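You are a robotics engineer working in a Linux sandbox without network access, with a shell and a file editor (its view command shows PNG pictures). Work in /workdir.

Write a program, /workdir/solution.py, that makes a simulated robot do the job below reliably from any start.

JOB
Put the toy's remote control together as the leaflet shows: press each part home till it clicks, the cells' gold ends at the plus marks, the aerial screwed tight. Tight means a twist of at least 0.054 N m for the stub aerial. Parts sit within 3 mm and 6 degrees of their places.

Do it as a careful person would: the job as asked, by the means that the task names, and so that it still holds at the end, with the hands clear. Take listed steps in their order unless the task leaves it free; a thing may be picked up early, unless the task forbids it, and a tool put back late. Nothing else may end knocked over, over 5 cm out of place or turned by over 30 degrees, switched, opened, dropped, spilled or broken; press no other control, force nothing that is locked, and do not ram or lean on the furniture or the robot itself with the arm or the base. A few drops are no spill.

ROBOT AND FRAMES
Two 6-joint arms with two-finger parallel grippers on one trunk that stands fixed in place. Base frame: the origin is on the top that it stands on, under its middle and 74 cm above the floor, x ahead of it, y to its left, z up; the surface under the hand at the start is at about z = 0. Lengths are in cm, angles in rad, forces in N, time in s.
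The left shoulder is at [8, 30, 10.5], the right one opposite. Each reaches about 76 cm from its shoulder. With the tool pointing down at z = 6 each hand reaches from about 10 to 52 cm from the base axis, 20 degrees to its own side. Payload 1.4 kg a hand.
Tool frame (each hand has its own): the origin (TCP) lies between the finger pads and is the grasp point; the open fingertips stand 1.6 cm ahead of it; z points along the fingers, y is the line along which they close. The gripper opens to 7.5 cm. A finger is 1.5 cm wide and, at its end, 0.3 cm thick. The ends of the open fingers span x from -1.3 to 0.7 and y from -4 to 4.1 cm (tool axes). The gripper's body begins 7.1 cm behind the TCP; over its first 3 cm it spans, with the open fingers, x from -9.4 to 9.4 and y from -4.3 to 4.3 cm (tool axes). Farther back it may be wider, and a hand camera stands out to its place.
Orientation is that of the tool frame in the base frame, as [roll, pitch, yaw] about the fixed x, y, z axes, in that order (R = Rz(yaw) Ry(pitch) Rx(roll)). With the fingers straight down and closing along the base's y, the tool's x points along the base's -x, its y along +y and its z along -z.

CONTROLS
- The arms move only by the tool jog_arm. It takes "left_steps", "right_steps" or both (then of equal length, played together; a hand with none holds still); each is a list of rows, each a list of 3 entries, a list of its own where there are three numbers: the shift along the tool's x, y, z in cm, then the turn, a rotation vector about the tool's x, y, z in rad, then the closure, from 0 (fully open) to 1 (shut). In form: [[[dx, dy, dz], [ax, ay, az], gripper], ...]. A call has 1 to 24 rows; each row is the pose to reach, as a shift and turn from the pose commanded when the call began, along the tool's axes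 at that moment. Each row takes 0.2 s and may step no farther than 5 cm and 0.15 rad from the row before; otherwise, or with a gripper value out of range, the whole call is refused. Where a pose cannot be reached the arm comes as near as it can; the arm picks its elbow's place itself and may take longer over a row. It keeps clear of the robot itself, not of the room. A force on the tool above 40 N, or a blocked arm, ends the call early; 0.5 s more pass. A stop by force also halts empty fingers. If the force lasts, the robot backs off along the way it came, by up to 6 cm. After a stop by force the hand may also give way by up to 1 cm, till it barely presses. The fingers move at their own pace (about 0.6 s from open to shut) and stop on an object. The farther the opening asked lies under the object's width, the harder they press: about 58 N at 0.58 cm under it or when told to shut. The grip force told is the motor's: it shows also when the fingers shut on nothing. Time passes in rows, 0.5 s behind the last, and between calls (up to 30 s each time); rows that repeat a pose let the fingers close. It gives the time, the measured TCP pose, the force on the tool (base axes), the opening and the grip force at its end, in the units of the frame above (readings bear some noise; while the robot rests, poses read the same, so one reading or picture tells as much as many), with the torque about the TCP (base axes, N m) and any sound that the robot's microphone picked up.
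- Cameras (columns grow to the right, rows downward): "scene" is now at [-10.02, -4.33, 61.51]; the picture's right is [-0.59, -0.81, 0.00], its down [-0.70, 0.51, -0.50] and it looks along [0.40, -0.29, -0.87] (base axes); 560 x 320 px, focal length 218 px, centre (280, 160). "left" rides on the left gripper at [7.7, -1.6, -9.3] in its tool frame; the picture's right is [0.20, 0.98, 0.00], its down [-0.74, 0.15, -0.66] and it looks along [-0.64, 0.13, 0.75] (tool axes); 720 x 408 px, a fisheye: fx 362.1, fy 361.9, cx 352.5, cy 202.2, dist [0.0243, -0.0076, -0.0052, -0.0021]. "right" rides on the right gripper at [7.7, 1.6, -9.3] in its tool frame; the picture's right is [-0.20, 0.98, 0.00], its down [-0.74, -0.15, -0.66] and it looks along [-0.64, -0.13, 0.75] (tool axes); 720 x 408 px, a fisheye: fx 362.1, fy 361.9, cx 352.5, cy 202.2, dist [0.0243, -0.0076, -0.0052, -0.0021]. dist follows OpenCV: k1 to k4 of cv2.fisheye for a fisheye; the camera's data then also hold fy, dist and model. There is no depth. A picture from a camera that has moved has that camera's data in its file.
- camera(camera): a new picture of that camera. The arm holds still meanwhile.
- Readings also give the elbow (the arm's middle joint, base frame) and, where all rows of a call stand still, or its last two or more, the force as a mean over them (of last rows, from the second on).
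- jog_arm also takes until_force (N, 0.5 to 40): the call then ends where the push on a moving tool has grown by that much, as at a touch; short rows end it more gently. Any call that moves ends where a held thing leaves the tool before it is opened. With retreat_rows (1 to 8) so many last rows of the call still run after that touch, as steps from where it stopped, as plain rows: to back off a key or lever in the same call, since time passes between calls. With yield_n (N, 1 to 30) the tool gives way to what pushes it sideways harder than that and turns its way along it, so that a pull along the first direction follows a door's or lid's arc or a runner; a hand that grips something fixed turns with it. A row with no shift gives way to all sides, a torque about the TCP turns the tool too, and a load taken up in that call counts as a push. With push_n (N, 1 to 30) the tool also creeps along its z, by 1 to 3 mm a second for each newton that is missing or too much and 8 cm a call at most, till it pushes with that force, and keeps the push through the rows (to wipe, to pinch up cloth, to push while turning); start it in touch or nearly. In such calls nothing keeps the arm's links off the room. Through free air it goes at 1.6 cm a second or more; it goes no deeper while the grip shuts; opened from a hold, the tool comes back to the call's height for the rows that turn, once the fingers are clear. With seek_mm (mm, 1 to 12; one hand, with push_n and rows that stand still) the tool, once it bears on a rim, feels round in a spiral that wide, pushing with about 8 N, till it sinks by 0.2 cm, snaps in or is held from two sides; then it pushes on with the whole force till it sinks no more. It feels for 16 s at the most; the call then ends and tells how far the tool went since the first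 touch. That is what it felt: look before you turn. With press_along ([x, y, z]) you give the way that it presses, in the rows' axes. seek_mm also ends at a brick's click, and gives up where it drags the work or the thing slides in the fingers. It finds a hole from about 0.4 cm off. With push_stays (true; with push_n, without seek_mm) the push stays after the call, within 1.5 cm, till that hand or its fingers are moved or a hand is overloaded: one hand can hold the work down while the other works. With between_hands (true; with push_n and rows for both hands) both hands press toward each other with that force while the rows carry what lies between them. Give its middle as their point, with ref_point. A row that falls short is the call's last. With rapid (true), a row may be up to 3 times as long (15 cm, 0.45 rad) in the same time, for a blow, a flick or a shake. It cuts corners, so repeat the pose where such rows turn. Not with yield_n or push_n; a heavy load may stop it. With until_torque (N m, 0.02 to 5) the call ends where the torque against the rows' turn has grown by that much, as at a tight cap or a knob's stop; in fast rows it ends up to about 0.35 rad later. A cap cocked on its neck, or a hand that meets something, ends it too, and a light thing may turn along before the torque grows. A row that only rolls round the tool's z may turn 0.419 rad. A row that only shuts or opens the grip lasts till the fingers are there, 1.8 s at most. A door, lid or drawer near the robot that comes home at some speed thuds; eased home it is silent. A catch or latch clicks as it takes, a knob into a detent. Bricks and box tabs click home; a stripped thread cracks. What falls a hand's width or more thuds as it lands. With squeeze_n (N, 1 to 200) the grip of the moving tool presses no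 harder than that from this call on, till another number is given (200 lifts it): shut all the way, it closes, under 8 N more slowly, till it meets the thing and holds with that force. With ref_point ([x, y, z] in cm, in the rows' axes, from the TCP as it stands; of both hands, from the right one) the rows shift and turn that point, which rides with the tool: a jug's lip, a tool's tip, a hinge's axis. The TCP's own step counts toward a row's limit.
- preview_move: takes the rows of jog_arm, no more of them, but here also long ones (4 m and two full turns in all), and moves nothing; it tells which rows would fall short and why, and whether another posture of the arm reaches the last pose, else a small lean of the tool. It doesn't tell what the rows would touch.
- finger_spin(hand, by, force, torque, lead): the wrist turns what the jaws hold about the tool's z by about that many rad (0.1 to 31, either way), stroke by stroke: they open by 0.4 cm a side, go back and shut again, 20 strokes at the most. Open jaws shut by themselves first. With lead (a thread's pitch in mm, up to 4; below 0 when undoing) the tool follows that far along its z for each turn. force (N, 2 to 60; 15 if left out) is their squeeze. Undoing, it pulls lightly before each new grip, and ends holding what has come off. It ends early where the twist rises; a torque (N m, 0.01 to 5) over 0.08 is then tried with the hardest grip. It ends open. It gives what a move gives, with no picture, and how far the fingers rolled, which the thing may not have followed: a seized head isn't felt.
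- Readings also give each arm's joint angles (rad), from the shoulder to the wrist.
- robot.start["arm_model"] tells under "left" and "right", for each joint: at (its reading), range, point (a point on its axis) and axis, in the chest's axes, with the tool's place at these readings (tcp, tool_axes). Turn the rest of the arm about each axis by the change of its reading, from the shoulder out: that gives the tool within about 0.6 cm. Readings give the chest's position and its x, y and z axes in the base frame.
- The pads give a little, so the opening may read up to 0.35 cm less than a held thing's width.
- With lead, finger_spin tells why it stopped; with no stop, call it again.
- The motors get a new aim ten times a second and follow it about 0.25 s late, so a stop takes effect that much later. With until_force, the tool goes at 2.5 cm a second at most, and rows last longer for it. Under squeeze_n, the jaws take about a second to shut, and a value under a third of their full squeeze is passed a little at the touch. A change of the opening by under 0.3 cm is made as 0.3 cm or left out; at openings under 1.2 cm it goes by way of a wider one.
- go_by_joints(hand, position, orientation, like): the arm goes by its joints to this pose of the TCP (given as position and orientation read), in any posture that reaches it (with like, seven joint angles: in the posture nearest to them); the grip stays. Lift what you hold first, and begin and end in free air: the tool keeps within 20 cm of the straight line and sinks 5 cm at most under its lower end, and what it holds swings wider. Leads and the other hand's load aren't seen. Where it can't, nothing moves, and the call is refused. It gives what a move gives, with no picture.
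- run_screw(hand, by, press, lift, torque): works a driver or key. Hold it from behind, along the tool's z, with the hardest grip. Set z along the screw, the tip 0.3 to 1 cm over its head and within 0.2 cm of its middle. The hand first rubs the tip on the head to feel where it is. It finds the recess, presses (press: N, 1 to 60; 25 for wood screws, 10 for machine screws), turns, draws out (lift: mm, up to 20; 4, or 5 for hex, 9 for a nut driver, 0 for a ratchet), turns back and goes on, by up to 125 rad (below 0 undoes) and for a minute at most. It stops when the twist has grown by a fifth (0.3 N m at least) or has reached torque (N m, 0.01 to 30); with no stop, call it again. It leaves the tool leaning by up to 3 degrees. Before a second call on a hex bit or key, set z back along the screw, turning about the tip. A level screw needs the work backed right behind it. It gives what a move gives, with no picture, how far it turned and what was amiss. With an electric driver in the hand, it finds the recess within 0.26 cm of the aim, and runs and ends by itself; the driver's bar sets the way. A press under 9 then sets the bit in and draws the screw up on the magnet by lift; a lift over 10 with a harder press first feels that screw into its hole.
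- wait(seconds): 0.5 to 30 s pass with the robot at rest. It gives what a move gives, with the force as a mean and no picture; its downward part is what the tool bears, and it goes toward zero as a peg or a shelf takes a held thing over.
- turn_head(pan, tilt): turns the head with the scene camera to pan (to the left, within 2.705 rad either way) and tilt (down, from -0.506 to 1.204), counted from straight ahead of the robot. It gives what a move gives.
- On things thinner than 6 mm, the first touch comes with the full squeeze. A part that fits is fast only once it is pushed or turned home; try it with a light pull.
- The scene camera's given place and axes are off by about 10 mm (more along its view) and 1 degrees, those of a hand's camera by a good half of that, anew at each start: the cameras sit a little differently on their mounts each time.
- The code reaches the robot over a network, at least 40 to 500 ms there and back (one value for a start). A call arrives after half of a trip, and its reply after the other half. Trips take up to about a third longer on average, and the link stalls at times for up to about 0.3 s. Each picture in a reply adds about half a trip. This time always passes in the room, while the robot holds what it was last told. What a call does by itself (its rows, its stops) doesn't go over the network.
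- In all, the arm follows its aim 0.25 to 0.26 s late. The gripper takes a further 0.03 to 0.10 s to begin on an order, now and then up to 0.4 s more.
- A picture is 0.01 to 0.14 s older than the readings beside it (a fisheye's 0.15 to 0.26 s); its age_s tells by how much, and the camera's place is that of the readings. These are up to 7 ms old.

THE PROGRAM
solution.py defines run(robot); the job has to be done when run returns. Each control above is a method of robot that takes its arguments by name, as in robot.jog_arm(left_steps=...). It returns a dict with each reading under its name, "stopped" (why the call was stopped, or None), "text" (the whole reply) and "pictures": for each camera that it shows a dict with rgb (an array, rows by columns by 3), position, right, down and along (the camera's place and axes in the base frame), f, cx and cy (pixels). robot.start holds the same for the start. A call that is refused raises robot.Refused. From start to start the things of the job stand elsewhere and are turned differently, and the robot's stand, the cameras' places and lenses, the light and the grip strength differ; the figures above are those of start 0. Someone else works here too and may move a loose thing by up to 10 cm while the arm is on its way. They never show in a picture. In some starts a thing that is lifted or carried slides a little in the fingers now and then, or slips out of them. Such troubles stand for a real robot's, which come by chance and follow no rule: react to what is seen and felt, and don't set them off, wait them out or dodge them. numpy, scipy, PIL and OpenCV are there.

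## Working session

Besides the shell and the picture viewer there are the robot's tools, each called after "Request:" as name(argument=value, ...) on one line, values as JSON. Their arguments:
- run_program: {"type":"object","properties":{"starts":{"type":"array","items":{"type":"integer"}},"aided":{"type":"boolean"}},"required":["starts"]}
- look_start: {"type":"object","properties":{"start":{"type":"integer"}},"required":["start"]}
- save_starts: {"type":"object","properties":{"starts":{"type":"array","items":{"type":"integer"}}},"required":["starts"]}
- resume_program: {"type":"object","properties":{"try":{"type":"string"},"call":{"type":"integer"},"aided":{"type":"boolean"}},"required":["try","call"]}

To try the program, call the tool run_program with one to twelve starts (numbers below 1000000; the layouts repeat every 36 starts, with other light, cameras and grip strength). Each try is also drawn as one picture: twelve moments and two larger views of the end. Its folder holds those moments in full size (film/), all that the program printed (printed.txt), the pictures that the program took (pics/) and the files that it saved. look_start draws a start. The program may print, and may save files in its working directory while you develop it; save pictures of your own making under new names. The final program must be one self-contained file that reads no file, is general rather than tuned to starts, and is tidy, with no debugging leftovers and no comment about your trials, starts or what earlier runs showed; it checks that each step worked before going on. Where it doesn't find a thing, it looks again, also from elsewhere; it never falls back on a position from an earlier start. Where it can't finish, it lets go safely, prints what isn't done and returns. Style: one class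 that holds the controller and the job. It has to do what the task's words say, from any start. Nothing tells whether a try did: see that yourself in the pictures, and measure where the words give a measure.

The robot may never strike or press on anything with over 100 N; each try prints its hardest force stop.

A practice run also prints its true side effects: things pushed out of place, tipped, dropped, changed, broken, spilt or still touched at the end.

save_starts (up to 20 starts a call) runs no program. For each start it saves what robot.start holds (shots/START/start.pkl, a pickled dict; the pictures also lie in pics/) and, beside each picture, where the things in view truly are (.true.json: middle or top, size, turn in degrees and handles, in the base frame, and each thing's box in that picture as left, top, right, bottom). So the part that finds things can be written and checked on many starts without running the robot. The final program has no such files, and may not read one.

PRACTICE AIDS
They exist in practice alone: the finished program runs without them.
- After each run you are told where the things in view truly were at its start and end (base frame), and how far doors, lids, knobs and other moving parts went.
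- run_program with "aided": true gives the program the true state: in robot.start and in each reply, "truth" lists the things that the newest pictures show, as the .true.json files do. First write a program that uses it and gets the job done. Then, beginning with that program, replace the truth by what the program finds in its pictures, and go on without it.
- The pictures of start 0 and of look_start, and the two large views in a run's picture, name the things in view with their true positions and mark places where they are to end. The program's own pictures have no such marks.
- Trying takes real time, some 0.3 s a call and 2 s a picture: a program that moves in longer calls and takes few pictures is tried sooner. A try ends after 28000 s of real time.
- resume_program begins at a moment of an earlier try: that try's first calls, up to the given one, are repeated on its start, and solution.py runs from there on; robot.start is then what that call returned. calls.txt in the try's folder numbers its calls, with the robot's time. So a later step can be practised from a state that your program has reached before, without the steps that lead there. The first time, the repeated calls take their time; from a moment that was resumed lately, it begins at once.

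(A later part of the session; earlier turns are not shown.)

```bash
cd /workdir && ls && wc -l src/*.py dev/*.py && cat mk.sh && cat src/a_geom.py src/b_parts.py
```

```text
dev
mk.sh
pics
runs
shots
solution.py
src
start0
   217 src/a_geom.py
   164 src/b_parts.py
   194 src/c_vision.py
   173 src/d_arm.py
   201 src/e_motion.py
   177 src/f_look.py
   161 src/g_handle.py
    35 dev/an1.py
   105 dev/base.py
    31 dev/col0.py
    24 dev/data1.py
    91 dev/devcls.py
    34 dev/fing0.py
    51 dev/fing1.py
    84 dev/fit0.py
    29 dev/fkerr.py
    54 dev/kin.py
    24 dev/lay.py
     7 dev/leaf.py
    29 dev/lib.py
    95 dev/m_all.py
    24 dev/m_case.py
     6 dev/m_case2.py
    14 dev/m_ref.py
    91 dev/mock.py
    14 dev/mont.py
    10 dev/pick.py
    12 dev/replay.py
    15 dev/show.py
    24 dev/sweep.py
    16 dev/t_fing.py
    12 dev/t_ik.py
    11 dev/top.py
    28 dev/x1.py
    40 dev/x2.py
    23 dev/x3.py
    26 dev/x4.py
  2346 total
#!/bin/sh
cd /workdir; cat src/[a-y]_*.py dev/devcls.py "$1" > solution.py
[ -n "$2" ] && python -c "import base64,zlib;print('\nSTATE =',base64.b64encode(zlib.compress(open('$2','rb').read())))" >> solution.py
python -c "import ast;ast.parse(open('solution.py').read())"
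"""Assembles the toy's remote control with two arms and their cameras.

Lengths are in cm and angles in rad. Poses are 4 x 4 matrices. Every part has a
solid model whose edges are fitted to the hand cameras' pictures; the part in the
fingers is steered to its seat by what one picture shows of both.
"""
from types import SimpleNamespace as Rec

import cv2
import numpy as np
from scipy.ndimage import distance_transform_edt
from scipy.optimize import least_squares
from scipy.sparse.csgraph import dijkstra
from scipy.spatial import ConvexHull
from scipy.spatial.transform import Rotation

PI = np.pi
EX, EY, EZ = np.eye(3)
DOWN = np.diag([-1.0, 1.0, -1.0])


# ---------------------------------------------------------------- rigid motions

def unit(v):
    v = np.asarray(v, float)
    return v / (np.linalg.norm(v, axis=-1, keepdims=True) + 1e-12)


def wrap(angle, period=2 * PI):
    return (angle + period / 2) % period - period / 2


def rotation(vector):
    return cv2.Rodrigues(np.asarray(vector, float))[0]


def rotvec(matrix):
    return Rotation.from_matrix(matrix).as_rotvec()


def pose(position=(0, 0, 0), turn=None):
    T = np.eye(4)
    T[:3, 3] = position
    if turn is not None:
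        T[:3, :3] = turn if np.ndim(turn) == 2 else rotation(turn)
    return T


def flat(x, y, z=0.0, yaw=0.0):
    return pose((x, y, z), yaw * EZ)


def inverse(T):
    return pose(-T[:3, :3].T @ T[:3, 3], T[:3, :3].T)


def carry(T, points):
    return np.asarray(points, float) @ T[:3, :3].T + T[:3, 3]


def nudge(T, twist):
    """T shifted and turned along its own axes."""
    return T @ pose(twist[:3], twist[3:])


def offset(A, B):
    """The twist that nudges A onto B."""
    D = inverse(A) @ B
    return np.r_[D[:3, 3], rotvec(D[:3, :3])]


def yaw_of(T):
    return np.arctan2(T[1, 0], T[0, 0])


def shifted(T, shift):
    return pose(shift) @ T


def outline(T, half):
    """The corners of a rectangle about T, seen from above."""
    corners = np.array([[1, 1, 0], [-1, 1, 0], [-1, -1, 0], [1, -1, 0]]) * [half[0], half[1], 0]
    return carry(T, corners)[:, :2]


# ---------------------------------------------------------------- solid models

def loft(low, high, tag, curved=False):
    """The convex solid between two polygons that have as many corners."""
    low, high = np.asarray(low, float), np.asarray(high, float)
    corners = np.vstack([low, high])
    centre = corners.mean(0)
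    low_next, high_next = np.roll(low, -1, 0), np.roll(high, -1, 0)
    caps = [np.cross(ring, np.roll(ring, -1, 0)).sum(0) for ring in (low, high)]
    normals = unit(np.vstack([np.cross(high_next - low, high - low_next)] + caps))
    anchors = np.vstack([(low + high + low_next + high_next) / 4, low.mean(0), high.mean(0)])
    normals *= np.sign(((anchors - centre) * normals).sum(1))[:, None]
    return Rec(low=low, high=high, low_next=low_next, high_next=high_next, tag=tag, curved=curved,
               normals=normals, reach=(normals * anchors).sum(1), centre=centre,
               radius=np.linalg.norm(corners - centre, axis=1).max())


def prism(polygon, z0, z1, tag):
    return loft([(x, y, z0) for x, y in polygon], [(x, y, z1) for x, y in polygon], tag)


def block(x, y, length, width, z0, z1, tag):
    return prism(outline(flat(x, y), (length / 2, width / 2)), z0, z1, tag)


def rod(x, y, radius, z0, z1, tag, top=None):
    count = 32 if radius > 0.4 else 14
    angles = np.arange(count) * 2 * PI / count
    ring = np.c_[np.cos(angles), np.sin(angles), np.zeros(count)] * (1 + (PI / count) ** 2 / 3)
    return loft(ring * radius + (x, y, z0), ring * (top or radius) + (x, y, z1), tag, True)


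def moved(T, solids):
    return [loft(carry(T, s.low), carry(T, s.high), s.tag, s.curved) for s in solids]


def cast(scene, rays):
    """Depth, surface tag, normal and body number at the first hit of each camera ray."""
    depth = np.full(len(rays), np.inf)
    tags = np.full(len(rays), TABLE)
    normals = np.zeros((len(rays), 3))
    bodies = np.full(len(rays), -1)
    for number, (solids, T) in enumerate(scene):
        eye = inverse(T)[:3, 3]
        local = rays @ T[:3, :3]
        for s in solids:
            towards = s.centre - eye
            near = np.flatnonzero(local @ towards > np.sqrt(max(towards @ towards - s.radius ** 2, 0)))
            if not len(near):
                continue
            slope = local[near] @ s.normals.T
            t = (s.reach - s.normals @ eye) / np.where(slope == 0, 1e-12, slope)
            entering = np.where(slope < 0, t, -np.inf)
            t_in = entering.max(1)
            hit = (t_in < np.where(slope >= 0, t, np.inf).min(1)) & (t_in > 0) & (t_in < depth[near] - 1e-4)
            near = near[hit]
            depth[near], tags[near], bodies[near] = t_in[hit], s.tag, number
            normals[near] = s.normals[entering[hit].argmax(1)] @ T[:3, :3].T
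    return depth, tags, normals, bodies


def edge_points(solids, eye, spacing):
    """Points, with their directions, on the edges of the solids that face the eye."""
    starts, ends = [], []
    for s in solids:
        front = s.normals @ eye > s.reach
        side, before = front[:-2], np.roll(front[:-2], 1)
        upright = side ^ before if s.curved else side | before
        for a, b, keep in ((s.low, s.low_next, side | front[-2]), (s.high, s.high_next, side | front[-1]),
                           (s.low, s.high, upright)):
            starts.append(a[keep])
            ends.append(b[keep])
    starts, spans = np.vstack(starts), np.vstack(ends) - np.vstack(starts)
    lengths = np.linalg.norm(spans, axis=1)
    total = np.r_[0, np.cumsum(lengths)]
    along = np.arange(spacing / 2, total[-1], spacing)
    edge = np.searchsorted(total, along, side="right") - 1
    share = (along - total[edge]) / lengths[edge]
    return starts[edge] + share[:, None] * spans[edge], unit(spans[edge])


# ---------------------------------------------------------------- cameras

def project(lens, points):
    """Pixels of points given in the camera's frame."""
    radius = np.hypot(points[..., 0], points[..., 1]) + 1e-12
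    if lens.dist is None:
        scale = 1 / np.maximum(points[..., 2], 1e-3)
    else:
        angle = np.arctan2(radius, points[..., 2])
        scale = angle * np.polyval(np.r_[lens.dist[::-1], 1], np.minimum(angle, 1.25) ** 2) / radius
    return points[..., :2] * scale[..., None] * lens.focal + lens.centre


def rays_of(lens, pixels):
    xy = (np.asarray(pixels, float) - lens.centre) / lens.focal
    if lens.dist is None:
        return unit(np.concatenate([xy, np.ones_like(xy[..., :1])], -1))
    radius = np.linalg.norm(xy, axis=-1, keepdims=True)
    angle = radius
    for _ in range(6):
        angle = radius / np.polyval(np.r_[lens.dist[::-1], 1], np.minimum(angle, 1.25) ** 2)
    return np.concatenate([unit(xy) * np.sin(angle), np.cos(angle)], -1)


def on_plane(lens, camera, pixels, height=0.0):
    """Where the rays through the pixels meet a level plane."""
    rays = rays_of(lens, pixels) @ camera[:3, :3].T
    return camera[:3, 3] + rays * ((height - camera[2, 3]) / np.minimum(rays[..., 2:], -1e-3))


def in_frame(lens, pixels, margin=2):
    return ((pixels >= margin) & (pixels <= lens.size - 1 - margin)).all(-1)


def lens_of(picture):
    dist = np.array(picture["dist"], float) if picture.get("dist") is not None else None
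    return Rec(focal=np.array([picture["f"], picture.get("fy") or picture["f"]], float), dist=dist,
               centre=np.array([picture["cx"], picture["cy"]], float), size=np.array(picture["rgb"].shape[1::-1]))


def camera_of(picture):
    axes = np.array([picture["right"], picture["down"], picture["along"]], float).T
    return pose(picture["position"], Rotation.from_matrix(axes).as_matrix())


def sample(image, pixels):
    pixels = np.asarray(pixels, np.float32)
    grid = pixels.reshape(-1, pixels.shape[-2], 2)
    found = cv2.remap(image, grid, None, cv2.INTER_LINEAR, borderMode=cv2.BORDER_REPLICATE)
    return found.reshape(pixels.shape[:-1] + image.shape[2:])



# ---------------------------------------------------------------- the parts

TABLE, NAVY, PALE, DARK, RED, ORANGE, SKY, GREEN, GOLD = range(9)

# Each colour against the table's: brightness, red over green, blue over green (as logs), spread of the hue.
TONES = [(TABLE, 0.05, 0.0, 0.0, 0.05), (TABLE, -0.3, 0.0, 0.0, 0.05), (TABLE, -0.65, -0.03, -0.02, 0.05),
         (NAVY, -0.6, 0.1, 0.54, 0.1), (NAVY, -1.0, -0.02, 0.48, 0.11), (NAVY, -1.55, -0.03, 0.62, 0.15),
         (PALE, 0.4, 0.33, 0.12, 0.07), (PALE, 0.0, 0.29, 0.1, 0.07), (PALE, -0.3, 0.26, 0.08, 0.06),
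         (DARK, -0.85, 0.3, 0.13, 0.08), (DARK, -1.3, 0.17, 0.07, 0.1), (DARK, -1.9, 0.3, 0.0, 0.16),
         (RED, -0.55, 1.45, 0.0, 0.2), (RED, -0.9, 1.2, 0.02, 0.18),
         (ORANGE, -0.2, 0.96, -0.59, 0.15), (ORANGE, -0.8, 0.79, -0.46, 0.15), (ORANGE, -1.3, 0.8, -0.4, 0.15),
         (SKY, -0.13, -0.45, 0.49, 0.14), (SKY, -0.7, -0.6, 0.42, 0.14),
         (GREEN, -0.62, -0.6, -0.33, 0.1), (GREEN, -1.1, -0.62, -0.32, 0.1),
         (GREEN, -0.62, -0.27, -0.17, 0.07), (GREEN, -1.0, -0.33, -0.2, 0.07),
         (GOLD, -0.25, 0.47, -0.9, 0.2), (GOLD, -0.7, 0.25, -0.8, 0.2), (GOLD, 0.2, 0.45, -0.5, 0.12)]

BOARD_ROW, CELL_ROW, STUD = 1.15, -1.905, 6.86
RIM, CELL_RADIUS, REST_TOP = 1.15, 0.71, 0.6
TIP, TIP_X = 1.6, 0.16
LYING = pose((0, 1.35, 1.0), PI / 2 * EX)


def disc(x, y, radius, z, tag=DARK):
    return rod(x, y, radius, z, z + 0.005, tag)


def case_solids():
    solids = [block(0, 0, 14.9, 6.1, 0, 0.25, NAVY), block(0, -0.74, 14, 0.24, 0, RIM, NAVY),
              rod(0, BOARD_ROW, 0.29, 0.25, 1.17, NAVY), rod(STUD, BOARD_ROW, 0.19, RIM, 3.38, PALE),
              rod(-STUD, BOARD_ROW, 0.2, RIM, 1.62, NAVY)]
    for side in (1, -1):
        solids += [block(side * 6.865, 0, 1.27, 6.2, 0, RIM, NAVY), block(0, side * 2.982, 12.46, 0.236, 0, RIM, NAVY),
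                   rod(side * 5.62, BOARD_ROW, 0.4, 0.25, 1.17, NAVY), rod(side * 5.62, BOARD_ROW, 0.18, 1.17, 1.7, NAVY),
                   rod(side * STUD, CELL_ROW, 0.2, RIM, 1.62, NAVY),
                   block(side * 2.81, CELL_ROW, 3.04, 1.24, 0.25, 0.26, PALE)]
        for x in (1.0, 4.62):
            solids.append(block(side * x, CELL_ROW, 0.42, 2.0, 0.25, 0.63, NAVY))
            solids += [block(side * x, CELL_ROW + y, 0.42, 0.25, 0.25, RIM, NAVY) for y in (0.875, -0.875)]
    for x in (-5.61, 0, 5.61):
        tab = block(x, CELL_ROW, 0.54, 1.0, 0.25, 1.58, NAVY)
        solids += [tab, loft(tab.high, block(x, CELL_ROW, 0.08, 1.0, 0, 1.74, PALE).high, PALE)]
    return solids


def mark_solids(x, way):
    """The plus and minus marks of the cell bay at x, the plus towards way."""
    return [block(x + way, CELL_ROW, 0.8, 0.18, 0.25, 0.27, RED), block(x + way, CELL_ROW, 0.18, 0.8, 0.25, 0.27, RED),
            block(x - way, CELL_ROW, 0.6, 0.18, 0.25, 0.27, DARK)]


def board_solids():
    """The sides of the can and of the pins mirror the board, so only their tops show pale."""
    solids = [block(0, 0, 12.2, 2.9, 0, 0.16, GREEN), block(1.9, 0, 1.62, 1.79, 0.16, 1.07, GREEN),
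              block(1.9, 0, 1.62, 1.79, 1.07, 1.08, PALE), rod(0, 0, 0.2, 0.16, 0.63, DARK)]
    for side in (1, -1):
        pins = [(-1.9, side * 0.7)] + [(side * 4.1 + x, y) for x in (0.5, -0.5) for y in (0.5, -0.5)]
        solids += [disc(side * 5.6, 0, 0.19, 0.16)] + [disc(x, y, 0.125, 0.7, PALE) for x, y in pins]
    return solids


def switch_solids():
    return [block(0, 0, 2, 2, 0, 0.9, PALE), rod(0, 0, 0.51, 0.9, 1.21, DARK, 0.23), rod(0, 0, 0.2, 1.21, 2.62, PALE)]


def face_solids():
    solids = [block(0, 0, 15, 3.8, 0, 1.38, ORANGE), disc(6.83, 0, 0.27, 1.38)]
    solids += [disc(x, 0, 0.62, 1.38) for x in (-4.1, 0, 4.1)]
    for side in (1, -1):
        arrow = side * np.array([(1.51, 0), (1.02, 0.26), (1.02, -0.26)])
        solids += [prism(arrow + (4.1, 0), 1.38, 1.385, DARK), prism(arrow[:, ::-1] - (4.1, 0), 1.38, 1.385, DARK)]
    return solids


def aerial_solids():
    return [rod(0, 0, 0.68, 0, 1.3, DARK), rod(0, 0, 0.6, 1.3, 1.8, DARK, 0.3), rod(0, 0, 0.29, 1.8, 6.6, DARK, 0.2),
            rod(0, 0, 0.22, 6.55, 6.7, RED, 0.33), rod(0, 0, 0.33, 6.7, 7.0, RED), rod(0, 0, 0.33, 7.0, 7.2, RED, 0.15)]


def cell_solids():
    return moved(pose(turn=PI / 2 * EY), [rod(0, 0, CELL_RADIUS, -2.5, 1.0, GREEN), rod(0, 0, CELL_RADIUS, 1.0, 2.45, GOLD)])


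def finger_solids(opening):
    """Both fingers in the tool's frame; each ring is z, the far x, the inner y and the outer y."""
    rings = [(1.44, -0.4, -0.02, 0.275), (-1.21, -2.87, 0.08, 0.74), (-6.16, -6.7, 0.39, 2.8)]
    solids = []
    for side in (1, -1):
        loops = [[(x, side * (opening / 2 + y), z) for x, y in ((0.72, inner), (0.72, outer), (far, outer), (far, inner))]
                 for z, far, inner, outer in rings]
        solids += [loft(a, b, DARK) for a, b in zip(loops, loops[1:])]
    return solids


def kind(solids, colours, period=2 * PI):
    """A kind of part; period is the turn about its z after which it looks the same (0: any)."""
    corners = np.vstack([np.vstack([s.low, s.high]) for s in solids])
    return Rec(solids=solids, colours=colours, period=period, low=corners.min(0), high=corners.max(0))


KINDS = {
    "case": kind(case_solids(), [NAVY, ORANGE]),
    "rest": kind([block(0, 0, 16, 12.4, REST_TOP - 0.02, REST_TOP, PALE)], [PALE], PI),
    "board": kind(board_solids(), [GREEN]),
    "switch": kind(switch_solids(), [PALE], PI / 2),
    "lying switch": kind(moved(LYING, switch_solids()), [PALE]),
    "button": kind([rod(0, 0, 0.815, 0, 0.54, RED), rod(0, 0, 0.58, 0.54, 1.58, RED),
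                    rod(0, 0, 0.58, 1.58, 1.8, RED, 0.46)], [RED], 0),
    "module": kind([block(0, 0, 1.3, 2.6, 0, 0.87, SKY)], [SKY], PI),
    "face cover": kind(face_solids(), [ORANGE]),
    "knob": kind([rod(0, 0, 0.75, 0, 0.97, DARK), rod(0, 0, 0.75, 0.97, 1.17, DARK, 0.61)], [DARK], 0),
    "aerial": kind(aerial_solids(), [DARK], 0),
    "cell": kind(cell_solids(), [GREEN, GOLD]),
    "battery cover": kind([block(0, 0, 15, 2.35, 0, 1.19, NAVY)], [NAVY], PI),
}


def new_thing(name, height=0.0):
    """A thing on the table: pose in the base frame, in_tool while a hand holds it, seated once it is in the case."""
    return Rec(name=name, kind=KINDS[name], height=height, pose=None, seen=False, group=None, perched=False,
               holder=None, in_tool=None, anchor=None, seated=None, marks=[], box_top=np.array([7.5, 3.1, 1.75]))


def grasp(x, tip, yaw, pitch=0.0):
    """The tool in a part's frame, with its fingertips at that x and height; at yaw 0 it closes along the part's y."""
    turn = rotation(yaw * EZ) @ rotation(pitch * EY) @ DOWN
    return pose((x, 0, tip + 0.45 * abs(np.sin(pitch))), turn) @ pose((-0.05, 0, -TIP))


def grasps(width, spots, tip, yaws=(0, PI), pitches=(0, -0.2, 0.2, -0.4, 0.4, -0.6), ground=0.0, spare=1.6):
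    """Ways to hold a part; spots are x and cost, ground is the height of what lies under the open fingertips."""
    return [Rec(tool=grasp(x, tip, yaw, pitch), width=width, cost=cost + 3 * abs(pitch), ground=ground, spare=spare)
            for x, cost in spots for yaw in yaws for pitch in pitches]


ROUND = np.arange(12) * PI / 6
GRASPS = {
    "case": grasps(6.2, [(0, 0), (2.5, 0.5), (-2.5, 0.5)], 0.3),
    "board": grasps(1.79, [(1.9, 0)], 0.4, ground=0.16, spare=0.75),
    "switch": grasps(2.0, [(0, 0)], 0.28, ROUND[::3]),
    "lying switch": [Rec(tool=flat(0, 0.85, 0, -PI / 2) @ grasp(0, 0.4, yaw, lean * np.cos(yaw)), width=2.0, cost=0.6 - lean, ground=None, spare=1.6)
                     for yaw in (0, PI) for lean in (0.6, 0.5, 0.4)],
    "button": grasps(1.16, [(0, 0)], 0.9, ROUND),
    "module": grasps(2.6, [(0, 0)], 0.28),
    "face cover": grasps(3.8, [(0, 0)], 0.7),
    "knob": grasps(1.5, [(0, 0)], 0.3, ROUND),
    "aerial": grasps(1.36, [(0, 0)], 0.5, ROUND, (0,)),
    "cell": grasps(1.42, [(0, 0)], -0.3, ground=-CELL_RADIUS),
    "battery cover": grasps(2.35, [(-3, 0)], 0.75, (0,)) + grasps(2.35, [(3, 0)], 0.75, (PI,)),
}


def place(name, x, y, z, rim, entered, free=False):
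    """A part's place in the case. Off its place it comes to rest rim above it; below entered it is on its pins."""
    return Rec(name=name, pose=flat(x, y, z), rim=rim, entered=entered, free=free)


PLACES = [place("board", 0, BOARD_ROW, 1.17, 0.6, 0.38),
          place("switch", 4.1, BOARD_ROW, 1.33, 0.55, 0.36), place("switch", -4.1, BOARD_ROW, 1.33, 0.55, 0.36),
          place("button", 0, BOARD_ROW, 1.33, 0.55, 0.36), place("module", -1.9, BOARD_ROW, 1.33, 0.55, 0.36),
          place("face cover", 0, 1.18, RIM, 2.25, 0.38),
          place("knob", 4.1, BOARD_ROW, 3.1, 0.85, 0.6, True), place("knob", -4.1, BOARD_ROW, 3.1, 0.85, 0.6, True)]
TAPS = [(0, 0)] * 3 + [(0.13, 0), (-0.13, 0), (0, 0.12), (0, -0.12), (0.24, 0), (-0.24, 0)]
```

```bash
cd /workdir && cat src/c_vision.py src/d_arm.py
```

```text
# ---------------------------------------------------------------- finding parts in pictures

def pixel_grid(lens, step=1):
    return np.dstack(np.meshgrid(np.arange(0, lens.size[0], step), np.arange(0, lens.size[1], step)))


def table_colour(picture):
    """The colour of the table top before the robot, which serves as the white balance."""
    lens = lens_of(picture)
    ground = on_plane(lens, camera_of(picture), pixel_grid(lens, 3))
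    rgb = picture["rgb"][::3, ::3].astype(float) + 4
    near = (abs(ground[..., 0] - 25) < 18) & (abs(ground[..., 1]) < 38)
    rgb = rgb[near & (rgb[..., 1] > 1.15 * rgb[..., 0]) & (rgb[..., 1] > 45)]
    hues = np.log(rgb[:, [0, 2]] / rgb[:, 1:2])
    typical = np.median(hues, 0)
    for radius in (0.1, 0.06, 0.04):
        alike = np.linalg.norm(hues - typical, axis=1) < radius
        typical = np.median(hues[alike], 0) if alike.any() else typical
    return np.exp([typical[0], 0, typical[1]]) * np.percentile(rgb[:, 1], 60)


def develop(picture, white, camera):
    """A picture with each pixel's odds of showing each of the colours."""
    ratio = ((picture["rgb"] + 4.0) / white).astype(np.float32)
    logs = np.log(cv2.GaussianBlur(ratio, (0, 0), 0.6))
    light, red, blue = logs.mean(2), logs[..., 0] - logs[..., 1], logs[..., 2] - logs[..., 1]
    odds = np.zeros((GOLD + 1,) + light.shape, np.float32)
    for tag, l, r, b, spread in TONES:
        misfit = ((light - l) / 0.3) ** 2 + ((red - r) ** 2 + (blue - b) ** 2) / spread ** 2
        odds[tag] = np.maximum(odds[tag], (1 + misfit / 6) ** -4)
    odds /= odds.sum(0) + 0.002
    return Rec(lens=lens_of(picture), camera=camera, odds=odds, image=np.sqrt(ratio), light=light,
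               hidden=np.zeros(light.shape, bool))


def paint(shot, solids, T, grow=2):
    """The pixels that the solids cover; T places them in the camera's frame."""
    mask = np.zeros(shot.light.shape, np.uint8)
    for s in solids:
        points = carry(T, np.vstack([s.low, s.high, (s.low + s.high) / 2]))
        points = points[points[:, 2] > 0.5]
        if len(points) > 2:
            cv2.fillConvexPoly(mask, cv2.convexHull(project(shot.lens, points).round().astype(np.int32)), 1)
    return cv2.dilate(mask, np.ones((2 * grow + 1,) * 2, np.uint8)) > 0


def look_up(shot, pixels):
    """Rows and columns of the pixels, and whether anything can be seen there."""
    columns, rows = np.moveaxis(np.clip(pixels.round(), 0, shot.lens.size - 1).astype(int), -1, 0)
    return rows, columns, in_frame(shot.lens, pixels, 0) & ~shot.hidden[rows, columns]


def probes_of(solids, T, count):
    """Points on what shows of a body and on a rim around it, with their tags (-1: rim) and weights."""
    corners = carry(T, np.vstack([np.vstack([s.low, s.high]) for s in solids]))
    ahead = unit(corners.mean(0))
    across = unit(np.cross(EY, ahead))
    axes = np.array([across, np.cross(ahead, across), ahead])
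    seen = corners @ axes.T
    seen = np.clip(seen[:, :2] / np.maximum(seen[:, 2:], 1.0), -0.8, 0.8)
    step = np.sqrt(ConvexHull(seen).volume / count)
    grid = np.dstack(np.meshgrid(*[np.arange(a - 3 * step, b + 3 * step, step) for a, b in zip(seen.min(0), seen.max(0))]))
    rays = unit(np.dstack([grid, np.ones(grid.shape[:2])]).reshape(-1, 3) @ axes)
    depth, tags, _, bodies = cast([(solids, T)], rays)
    inside = (bodies == 0).reshape(grid.shape[:2])
    gap, nearest = distance_transform_edt(~inside, return_indices=True)
    depth = depth.reshape(inside.shape)[tuple(nearest)].ravel()
    keep = gap.ravel() < 2.3
    tags = np.where(bodies == 0, tags, -1)[keep]
    weights = 1 / np.sqrt(np.bincount(tags + 1)[tags + 1] + 3)
    return Rec(points=carry(inverse(T), rays[keep] * depth[keep, None]), tags=tags, weights=weights / weights.sum())


def likeness(shot, probes, colours, poses, doubt=0.3):
    """How well the picture's colours agree with a body at each of the poses, from -1 to 1."""
    points = probes.points @ poses[:, :3, :3].transpose(0, 2, 1) + poses[:, None, :3, 3]
    rows, columns, shown = look_up(shot, project(shot.lens, points))
    own = sum(shot.odds[colour, rows, columns] for colour in colours)
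    agree = np.where(probes.tags < 0, 1 - own, shot.odds[probes.tags, rows, columns])
    weights = probes.weights * shown
    return ((2 * agree - 1) * weights).sum(1) / ((1 - doubt) * weights.sum(1) + doubt)


def search(shot, solids, colours, T, shifts, turns=(0.0,), count=200):
    """The best of the poses that the shifts (camera's axes) and the turns about its own z make of T."""
    found = []
    for turn in turns:
        turned = T @ flat(0, 0, 0, turn)
        poses = np.repeat(turned[None], len(shifts), 0)
        poses[:, :3, 3] += shifts
        scores = likeness(shot, probes_of(solids, turned, count), colours, poses)
        found.append((scores.max(), poses[scores.argmax()]))
    return max(found, key=lambda entry: entry[0])


def lattice(axes, reach, steps):
    """Shifts along the axes (columns), in so many steps to each side up to each reach."""
    ticks = [np.arange(-n, n + 1) * r / max(n, 1) for r, n in zip(reach, steps)]
    return np.stack(np.meshgrid(*ticks), -1).reshape(-1, 3) @ axes.T


def visible_edges(shot, solids, T, others, spacing):
    """The body's edge points that show, with their pixels, normals and the tags on either side."""
    points, directions = edge_points(solids, inverse(T)[:3, 3], spacing)
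    seen = carry(T, points)
    pixels = project(shot.lens, seen)
    normals = unit(project(shot.lens, seen + 0.01 * directions @ T[:3, :3].T) - pixels)[:, ::-1] * (1, -1)
    keep = in_frame(shot.lens, pixels, 3) & look_up(shot, pixels)[2]
    points, seen, pixels, normals = points[keep], seen[keep], pixels[keep], normals[keep]
    rays = [unit(seen)] + [rays_of(shot.lens, pixels + side * normals) for side in (-0.7, 0.7)]
    depth, tags, faces, bodies = [np.reshape(a, (3, len(points)) + a.shape[1:])
                                  for a in cast([(solids, T)] + list(others), np.vstack(rays))]
    depth = np.minimum(depth, 1e3)
    grazed = abs((faces[0] * rays[0]).sum(1)) < 0.2
    keep = depth[0] > np.linalg.norm(seen, axis=1) - np.where(grazed, 0.2, 0.03)
    keep &= (tags[1] != tags[2]) | ((faces[1] * faces[2]).sum(1) < 0.9) | (abs(depth[1] - depth[2]) > 0.3)
    keep &= (bodies[1:] == 0).any(0)
    return Rec(points=points[keep], pixels=pixels[keep], normals=normals[keep], tags=tags[1:, keep],
               own=bodies[1:, keep] == 0)


def match(shot, edges, span):
    """How far along its normal each edge lies in the picture, and how sure that is."""
    steps = np.arange(-span - 1.5, span + 1.51, 0.25)
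    line = edges.pixels[:, None] + steps[:, None] * edges.normals[:, None]
    along = (edges.normals[:, ::-1] * (1, -1))[:, None]
    profile = sum(sample(shot.image, line + k * along) for k in (-1, 0, 1)) / 3
    slope = np.linalg.norm(profile[:, 4:] - profile[:, :-4], axis=2)
    slope = cv2.GaussianBlur(slope, (7, 1), 1.5, sigmaY=0.01)[:, 3:-3]
    steps, line = steps[6:-6], line[:, 6:-6]
    odds = []
    for side in (-1.6, 1.6):
        rows, columns, _ = look_up(shot, line + side * edges.normals[:, None])
        odds.append([shot.odds[tags[:, None], rows, columns] for tags in edges.tags])
    differ = edges.tags[0] != edges.tags[1]
    gains = [np.where(differ[:, None], odds[k][k] - odds[1 - k][k], 0.4 * odds[k][k]) for k in (0, 1)]
    colour = np.clip(np.maximum(*gains) + 0.3 * np.minimum(*gains), 0, 1)
    middle = slope[:, 1:-1]
    peak = (middle > slope[:, :-2]) & (middle >= slope[:, 2:]) & (middle > 0.015)
    sure = np.minimum(middle / 0.06, 1) * (0.15 + 0.85 * colour) * peak
    best = (sure * np.sqrt(middle) * np.exp(-(steps / span) ** 2)).argmax(1)
    index = np.arange(len(best))
    before, at, after = slope[index, best], slope[index, best + 1], slope[index, best + 2]
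    shift = steps[best] + 0.125 * (before - after) / np.minimum(before - 2 * at + after, -1e-9)
    return np.where(sure[index, best] > 0, shift, 0), sure[index, best]


def belief(T, sigmas, axes=None):
    """A pose with its information matrix; the sigmas are along the axes (columns), else along its own."""
    turn = np.kron(np.eye(2), np.eye(3) if axes is None else axes.T @ T[:3, :3])
    return Rec(pose=T, information=turn.T @ np.diag(1 / np.square(sigmas)) @ turn)


def edge_equations(lens, T, edges, targets):
    """The edges' distances from their targets and how these change as T is nudged."""
    seen = carry(T, edges.points)
    pixels = project(lens, seen)
    slopes = np.stack([((project(lens, seen + 1e-3 * axis) - pixels) * edges.normals).sum(1) * 1e3
                       for axis in T[:3, :3].T], 1)
    return ((pixels - targets) * edges.normals).sum(1), np.c_[slopes, np.cross(edges.points, slopes)]


def fit(views, T, prior, spans=(6, 4, 2.5, 1.5)):
    """Fits a body's pose in the camera's frame to its edges; each view is a shot, the solids and what else is there."""
    for span in spans:
        matches = []
        for shot, solids, others in views:
            edges = visible_edges(shot, solids, T, others, np.linalg.norm(T[:3, 3]) * 2.5 / shot.lens.focal[0])
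            if len(edges.points) >= 8:
                shift, sure = match(shot, edges, span)
                matches.append((shot.lens, edges, edges.pixels + shift[:, None] * edges.normals, sure))
        if not matches:
            return Rec(pose=T, information=np.zeros((6, 6)), quality=0.0, count=0)
        sure = np.concatenate([m[3] for m in matches])
        for _ in range(4):
            misses, slopes = map(np.concatenate, zip(*[edge_equations(m[0], T, m[1], m[2]) for m in matches]))
            weights = sure / (1 + (misses / (span / 3)) ** 2)
            weights *= min(1.0, 60 / (weights.sum() + 1e-9)) / 0.4 ** 2
            information = slopes.T @ (slopes * weights[:, None])
            pull = slopes.T @ (weights * misses) + prior.information @ offset(prior.pose, T)
            T = nudge(T, -np.linalg.solve(information + prior.information, pull))
    contrast = np.concatenate([m[1].tags[0] != m[1].tags[1] for m in matches])
    found = (abs(misses) < 1.0) & (sure > 0.25)
    return Rec(pose=T, information=information, quality=found[contrast].sum() / (contrast.sum() + 5), count=found.sum())


def blobs(shot, colours, least):
    """The pixels of each patch of these colours."""
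    mask = ((sum(shot.odds[colour] for colour in colours) > 0.5) & ~shot.hidden).astype(np.uint8)
    joined = cv2.morphologyEx(mask, cv2.MORPH_CLOSE, np.ones((3, 3), np.uint8))
    count, labels, stats, _ = cv2.connectedComponentsWithStats(joined)
    return [np.argwhere(labels == k)[:, ::-1] for k in range(1, count) if stats[k, cv2.CC_STAT_AREA] >= least]


# ---------------------------------------------------------------- the arms

HANDS = ("left", "right")
JOINTS = [0, 1, 3, 4, 5, 6]
AXES = np.array([EZ, EY, EY, EY, -EX, -EZ])


def turns_about(axis, angles):
    cross = np.cross(np.eye(3), axis)
    angles = np.asarray(angles, float)[..., None, None]
    return np.eye(3) + np.sin(angles) * cross + (1 - np.cos(angles)) * cross @ cross


def link_motions(points, axes, changes):
    """How each link moves when the joints turn by the changes; any leading axes are kept."""
    motions, total = [], np.eye(4)
    for point, axis, angles in zip(points, axes, np.moveaxis(changes, -1, 0)):
        step = np.zeros(np.shape(angles) + (4, 4))
        step[..., :3, :3] = turns_about(axis, angles)
        step[..., :3, 3] = point - step[..., :3, :3] @ point
        step[..., 3, 3] = 1
        total = total @ step
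        motions.append(total)
    return np.stack(motions, -3)


def arm_of(model, chest):
    """An arm's geometry, taken at the posture in which it points ahead with the tool straight down."""
    at = np.array(model["at"])[JOINTS]
    ranges = np.array(model["range"])[JOINTS]
    home = np.array([0, at[1], at[2], PI - at[1] - at[2], PI / 2, 0])
    points = np.array(model["point"])[JOINTS] + chest
    motions = link_motions(points, unit(np.array(model["axis"])[JOINTS]), home - at)
    points = np.array([carry(motion, point) for motion, point in zip(motions, points)])
    tool = pose(carry(motions[5], np.array(model["tcp"]) + chest), DOWN)
    points[:, 1] = tool[1, 3] = points[0, 1]
    points[4] = points[5] = points[5, 0], points[0, 1], points[4, 2]
    shoulder, elbow, wrist, centre = points[1:5]
    corner = elbow + 6 * rotation(-1.33 * EY) @ unit(wrist - elbow)
    balls = [(0, shoulder - 3 * EZ, 5.5), (1, elbow, 5.0), (3, wrist, 4.2), (3, centre + 5 * EX, 4.0), (4, centre, 4.0)]
    balls += [(1, shoulder + share * (elbow - shoulder), 4.0) for share in (0.2, 0.4, 0.6, 0.8)]
    balls += [(2, corner + share * (wrist - corner), 4.2) for share in (0, 0.2, 0.4, 0.6, 0.8)]
    links, centres, radii = map(np.array, zip(*balls))
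    return Rec(home=home, points=points, tool=tool, low=ranges[:, 0], high=ranges[:, 1],
               links=links, centres=centres, radii=radii, bias=np.zeros(6))


def forward(arm, joints):
    return link_motions(arm.points, AXES, joints - arm.home)[..., 5, :, :] @ arm.tool


def backward(arm, tools):
    """The joint angles that give the tool poses, elbow up; NaN where they are too far."""
    base, shoulder, elbow, wrist, centre = arm.points[:5]
    spot = tools[..., :3, :3] @ carry(inverse(arm.tool), centre) + tools[..., :3, 3] - base
    yaw = np.arctan2(spot[..., 1], spot[..., 0])
    M = turns_about(EZ, -yaw) @ tools[..., :3, :3] @ DOWN
    pitch = np.arctan2(M[..., 0, 2], M[..., 2, 2])
    lean, roll = np.arcsin(np.clip(M[..., 1, 2], -1, 1)), -np.arctan2(M[..., 1, 0], M[..., 1, 1])
    upper, fore, last, start = [v[2] + 1j * v[0] for v in (elbow - shoulder, wrist - elbow, centre - wrist, shoulder - base)]
    goal = spot[..., 2] + 1j * np.hypot(spot[..., 0], spot[..., 1]) - start - last * np.exp(1j * pitch)
    cosine = (abs(goal) ** 2 - abs(upper) ** 2 - abs(fore) ** 2) / (2 * abs(upper * fore))
    bend = np.where(abs(cosine) <= 1, np.arccos(np.clip(cosine, -1, 1)), np.nan) - np.angle(fore / upper)
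    with np.errstate(invalid="ignore"):
        swing = np.angle(goal / (upper + fore * np.exp(1j * bend)))
    return arm.home + np.stack([yaw, swing, bend, wrap(pitch - swing - bend), lean, roll], -1)


def leeway(arm, joints):
    """How far true joint angles stay inside the joints' ranges."""
    read = joints - arm.bias
    return np.nan_to_num(np.minimum(read - arm.low, arm.high - read).min(-1), nan=-1.0)


def jacobian(arm, joints, point):
    """Shift of a point that rides with the tool and turn of the tool, in the base's axes, for each joint."""
    motions = link_motions(arm.points, AXES, joints - arm.home)
    axes = np.einsum("kij,kj->ki", motions[:, :3, :3], AXES)
    pivots = np.einsum("kij,kj->ki", motions[:, :3, :3], arm.points) + motions[:, :3, 3]
    return np.c_[np.cross(axes, point - pivots), axes].T


def tool_of(reading, hand):
    return pose(reading[hand + "_position"], Rotation.from_euler("xyz", reading[hand + "_orientation"]).as_matrix())


def hand_balls(hand, opening):
    """Balls (centre and radius, in the tool's frame) around the gripper and its camera, and along the fingers."""
    side = 1 if hand == "right" else -1
    body = [(-4.4, 0, -13, 3.8), (7.9, 1.6 * side, -9.6, 2.0), (4.6, side, -11, 1.5), (1.5, 0.5 * side, -11.5, 1.8)]
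    body += [(x, y, -9, 2.6) for x in (-7, -4.2, -1.4) for y in (-2.4, 2.4)]
    fingers = []
    for y in (1, -1):
        body += [(x, y * (opening / 2 + 1.3), -5.8, 1.6) for x in (-5.6, -3.2, -0.6)]
        for z, radius in ((1.45, 0.15), (1.0, 0.2), (0.4, 0.25), (-0.3, 0.3), (-1.2, 0.4), (-2.3, 0.6), (-3.7, 0.9)):
            far = -0.4 - 0.9 * (TIP - z)
            fingers += [(x, y * (opening / 2 + radius), z, radius) for x in np.linspace(far + radius, 0.72 - radius, 4)]
    return np.array(body), np.array(fingers)


def arm_balls(arm, joints):
    motions = link_motions(arm.points, AXES, joints - arm.home)
    links = motions[..., arm.links, :, :]
    return (links[..., :3, :3] @ arm.centres[..., None])[..., 0] + links[..., :3, 3], motions[..., 5, :, :] @ arm.tool


def carry_all(poses, points):
    return points @ np.swapaxes(poses[..., :3, :3], -1, -2) + poses[..., None, :3, 3]


def box_gaps(boxes, points):
    """The distance of each point from the nearest of the boxes (pose, low corner, high corner)."""
    gaps = np.full(points.shape[:-1], np.inf)
    for T, low, high in boxes:
        beyond = abs(carry(inverse(T), points) - np.add(high, low) / 2) - np.subtract(high, low) / 2
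        gaps = np.minimum(gaps, np.linalg.norm(np.maximum(beyond, 0), axis=-1) + np.minimum(beyond.max(-1), 0))
    return gaps


def ball_gaps(centres, radii, others, other_radii):
    return (np.linalg.norm(centres[..., :, None, :] - others[..., None, :, :], axis=-1)
            - radii[:, None] - other_radii).min((-1, -2))


def glide(start, goal, count):
    """Poses on the straight way between two poses, the first one left out."""
    turn = rotvec(goal[:3, :3] @ start[:3, :3].T)
    return np.array([pose(start[:3, 3] + share * (goal[:3, 3] - start[:3, 3]), rotation(share * turn) @ start[:3, :3])
                     for share in np.arange(1, count + 1) / count])


def paced(poses, stride):
    """Rows along a dense path that keep within a row's limits and begin and end gently."""
    steps = np.array([offset(a, b) for a, b in zip(poses, poses[1:])])
    effort = np.maximum(np.linalg.norm(steps[:, :3], axis=1) / stride, np.linalg.norm(steps[:, 3:], axis=1) / 0.13)
    total = np.r_[0, np.cumsum(effort + 1e-9)]
    count = int(np.ceil(total[-1] + min(total[-1], 1.5)))
    pace = np.minimum(1, (np.minimum(np.arange(count), np.arange(count)[::-1]) + 1) / 2.5)
    rows = []
    for along in np.cumsum(pace) / pace.sum() * total[-1]:
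        k = min(np.searchsorted(total, along) - 1, len(steps) - 1)
        rows.append(nudge(poses[k], steps[k] * (along - total[k]) / (total[k + 1] - total[k])))
    return rows


def solve_biases(arms, sightings):
    """Fits the arms' joint offsets to the sightings of parts that lie flat; gives their covariance."""
    groups = sorted({s.group for s in sightings})
    size = 12 + 3 * len(groups)
    lying = {}
    for _ in range(3):
        H = np.diag(np.r_[np.full(12, 0.035 ** -2), np.full(size - 12, 1e-3)])
        pull = np.r_[np.concatenate([arms[h].bias for h in HANDS]) * 0.035 ** -2, np.zeros(size - 12)]
        for s in reversed(sightings):
            joints = s.joints + arms[s.hand].bias
            seen = forward(arms[s.hand], joints) @ s.in_tool
            rest = lying.setdefault(s.group, flat(*seen[:2, 3], s.height, yaw_of(seen)))
            miss = offset(rest, seen)
            J = np.zeros((6, size))
            first = 6 * HANDS.index(s.hand)
            J[:, first:first + 6] = np.kron(np.eye(2), rest[:3, :3].T) @ jacobian(arms[s.hand], joints, seen[:3, 3])
            J[[0, 1, 5], 12 + 3 * groups.index(s.group) + np.arange(3)] = -1
            weight = s.information / (1 + miss @ s.information @ miss / 30)
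            H += J.T @ weight @ J
            pull += J.T @ weight @ miss
        step = -np.linalg.solve(H, pull)
        for k, hand in enumerate(HANDS):
            arms[hand].bias = arms[hand].bias + step[6 * k:6 * k + 6]
        for group, (x, y, yaw) in zip(groups, step[12:].reshape(-1, 3)):
            lying[group] = lying[group] @ flat(x, y, 0, yaw)
    return np.linalg.inv(H)[:12, :12]
```

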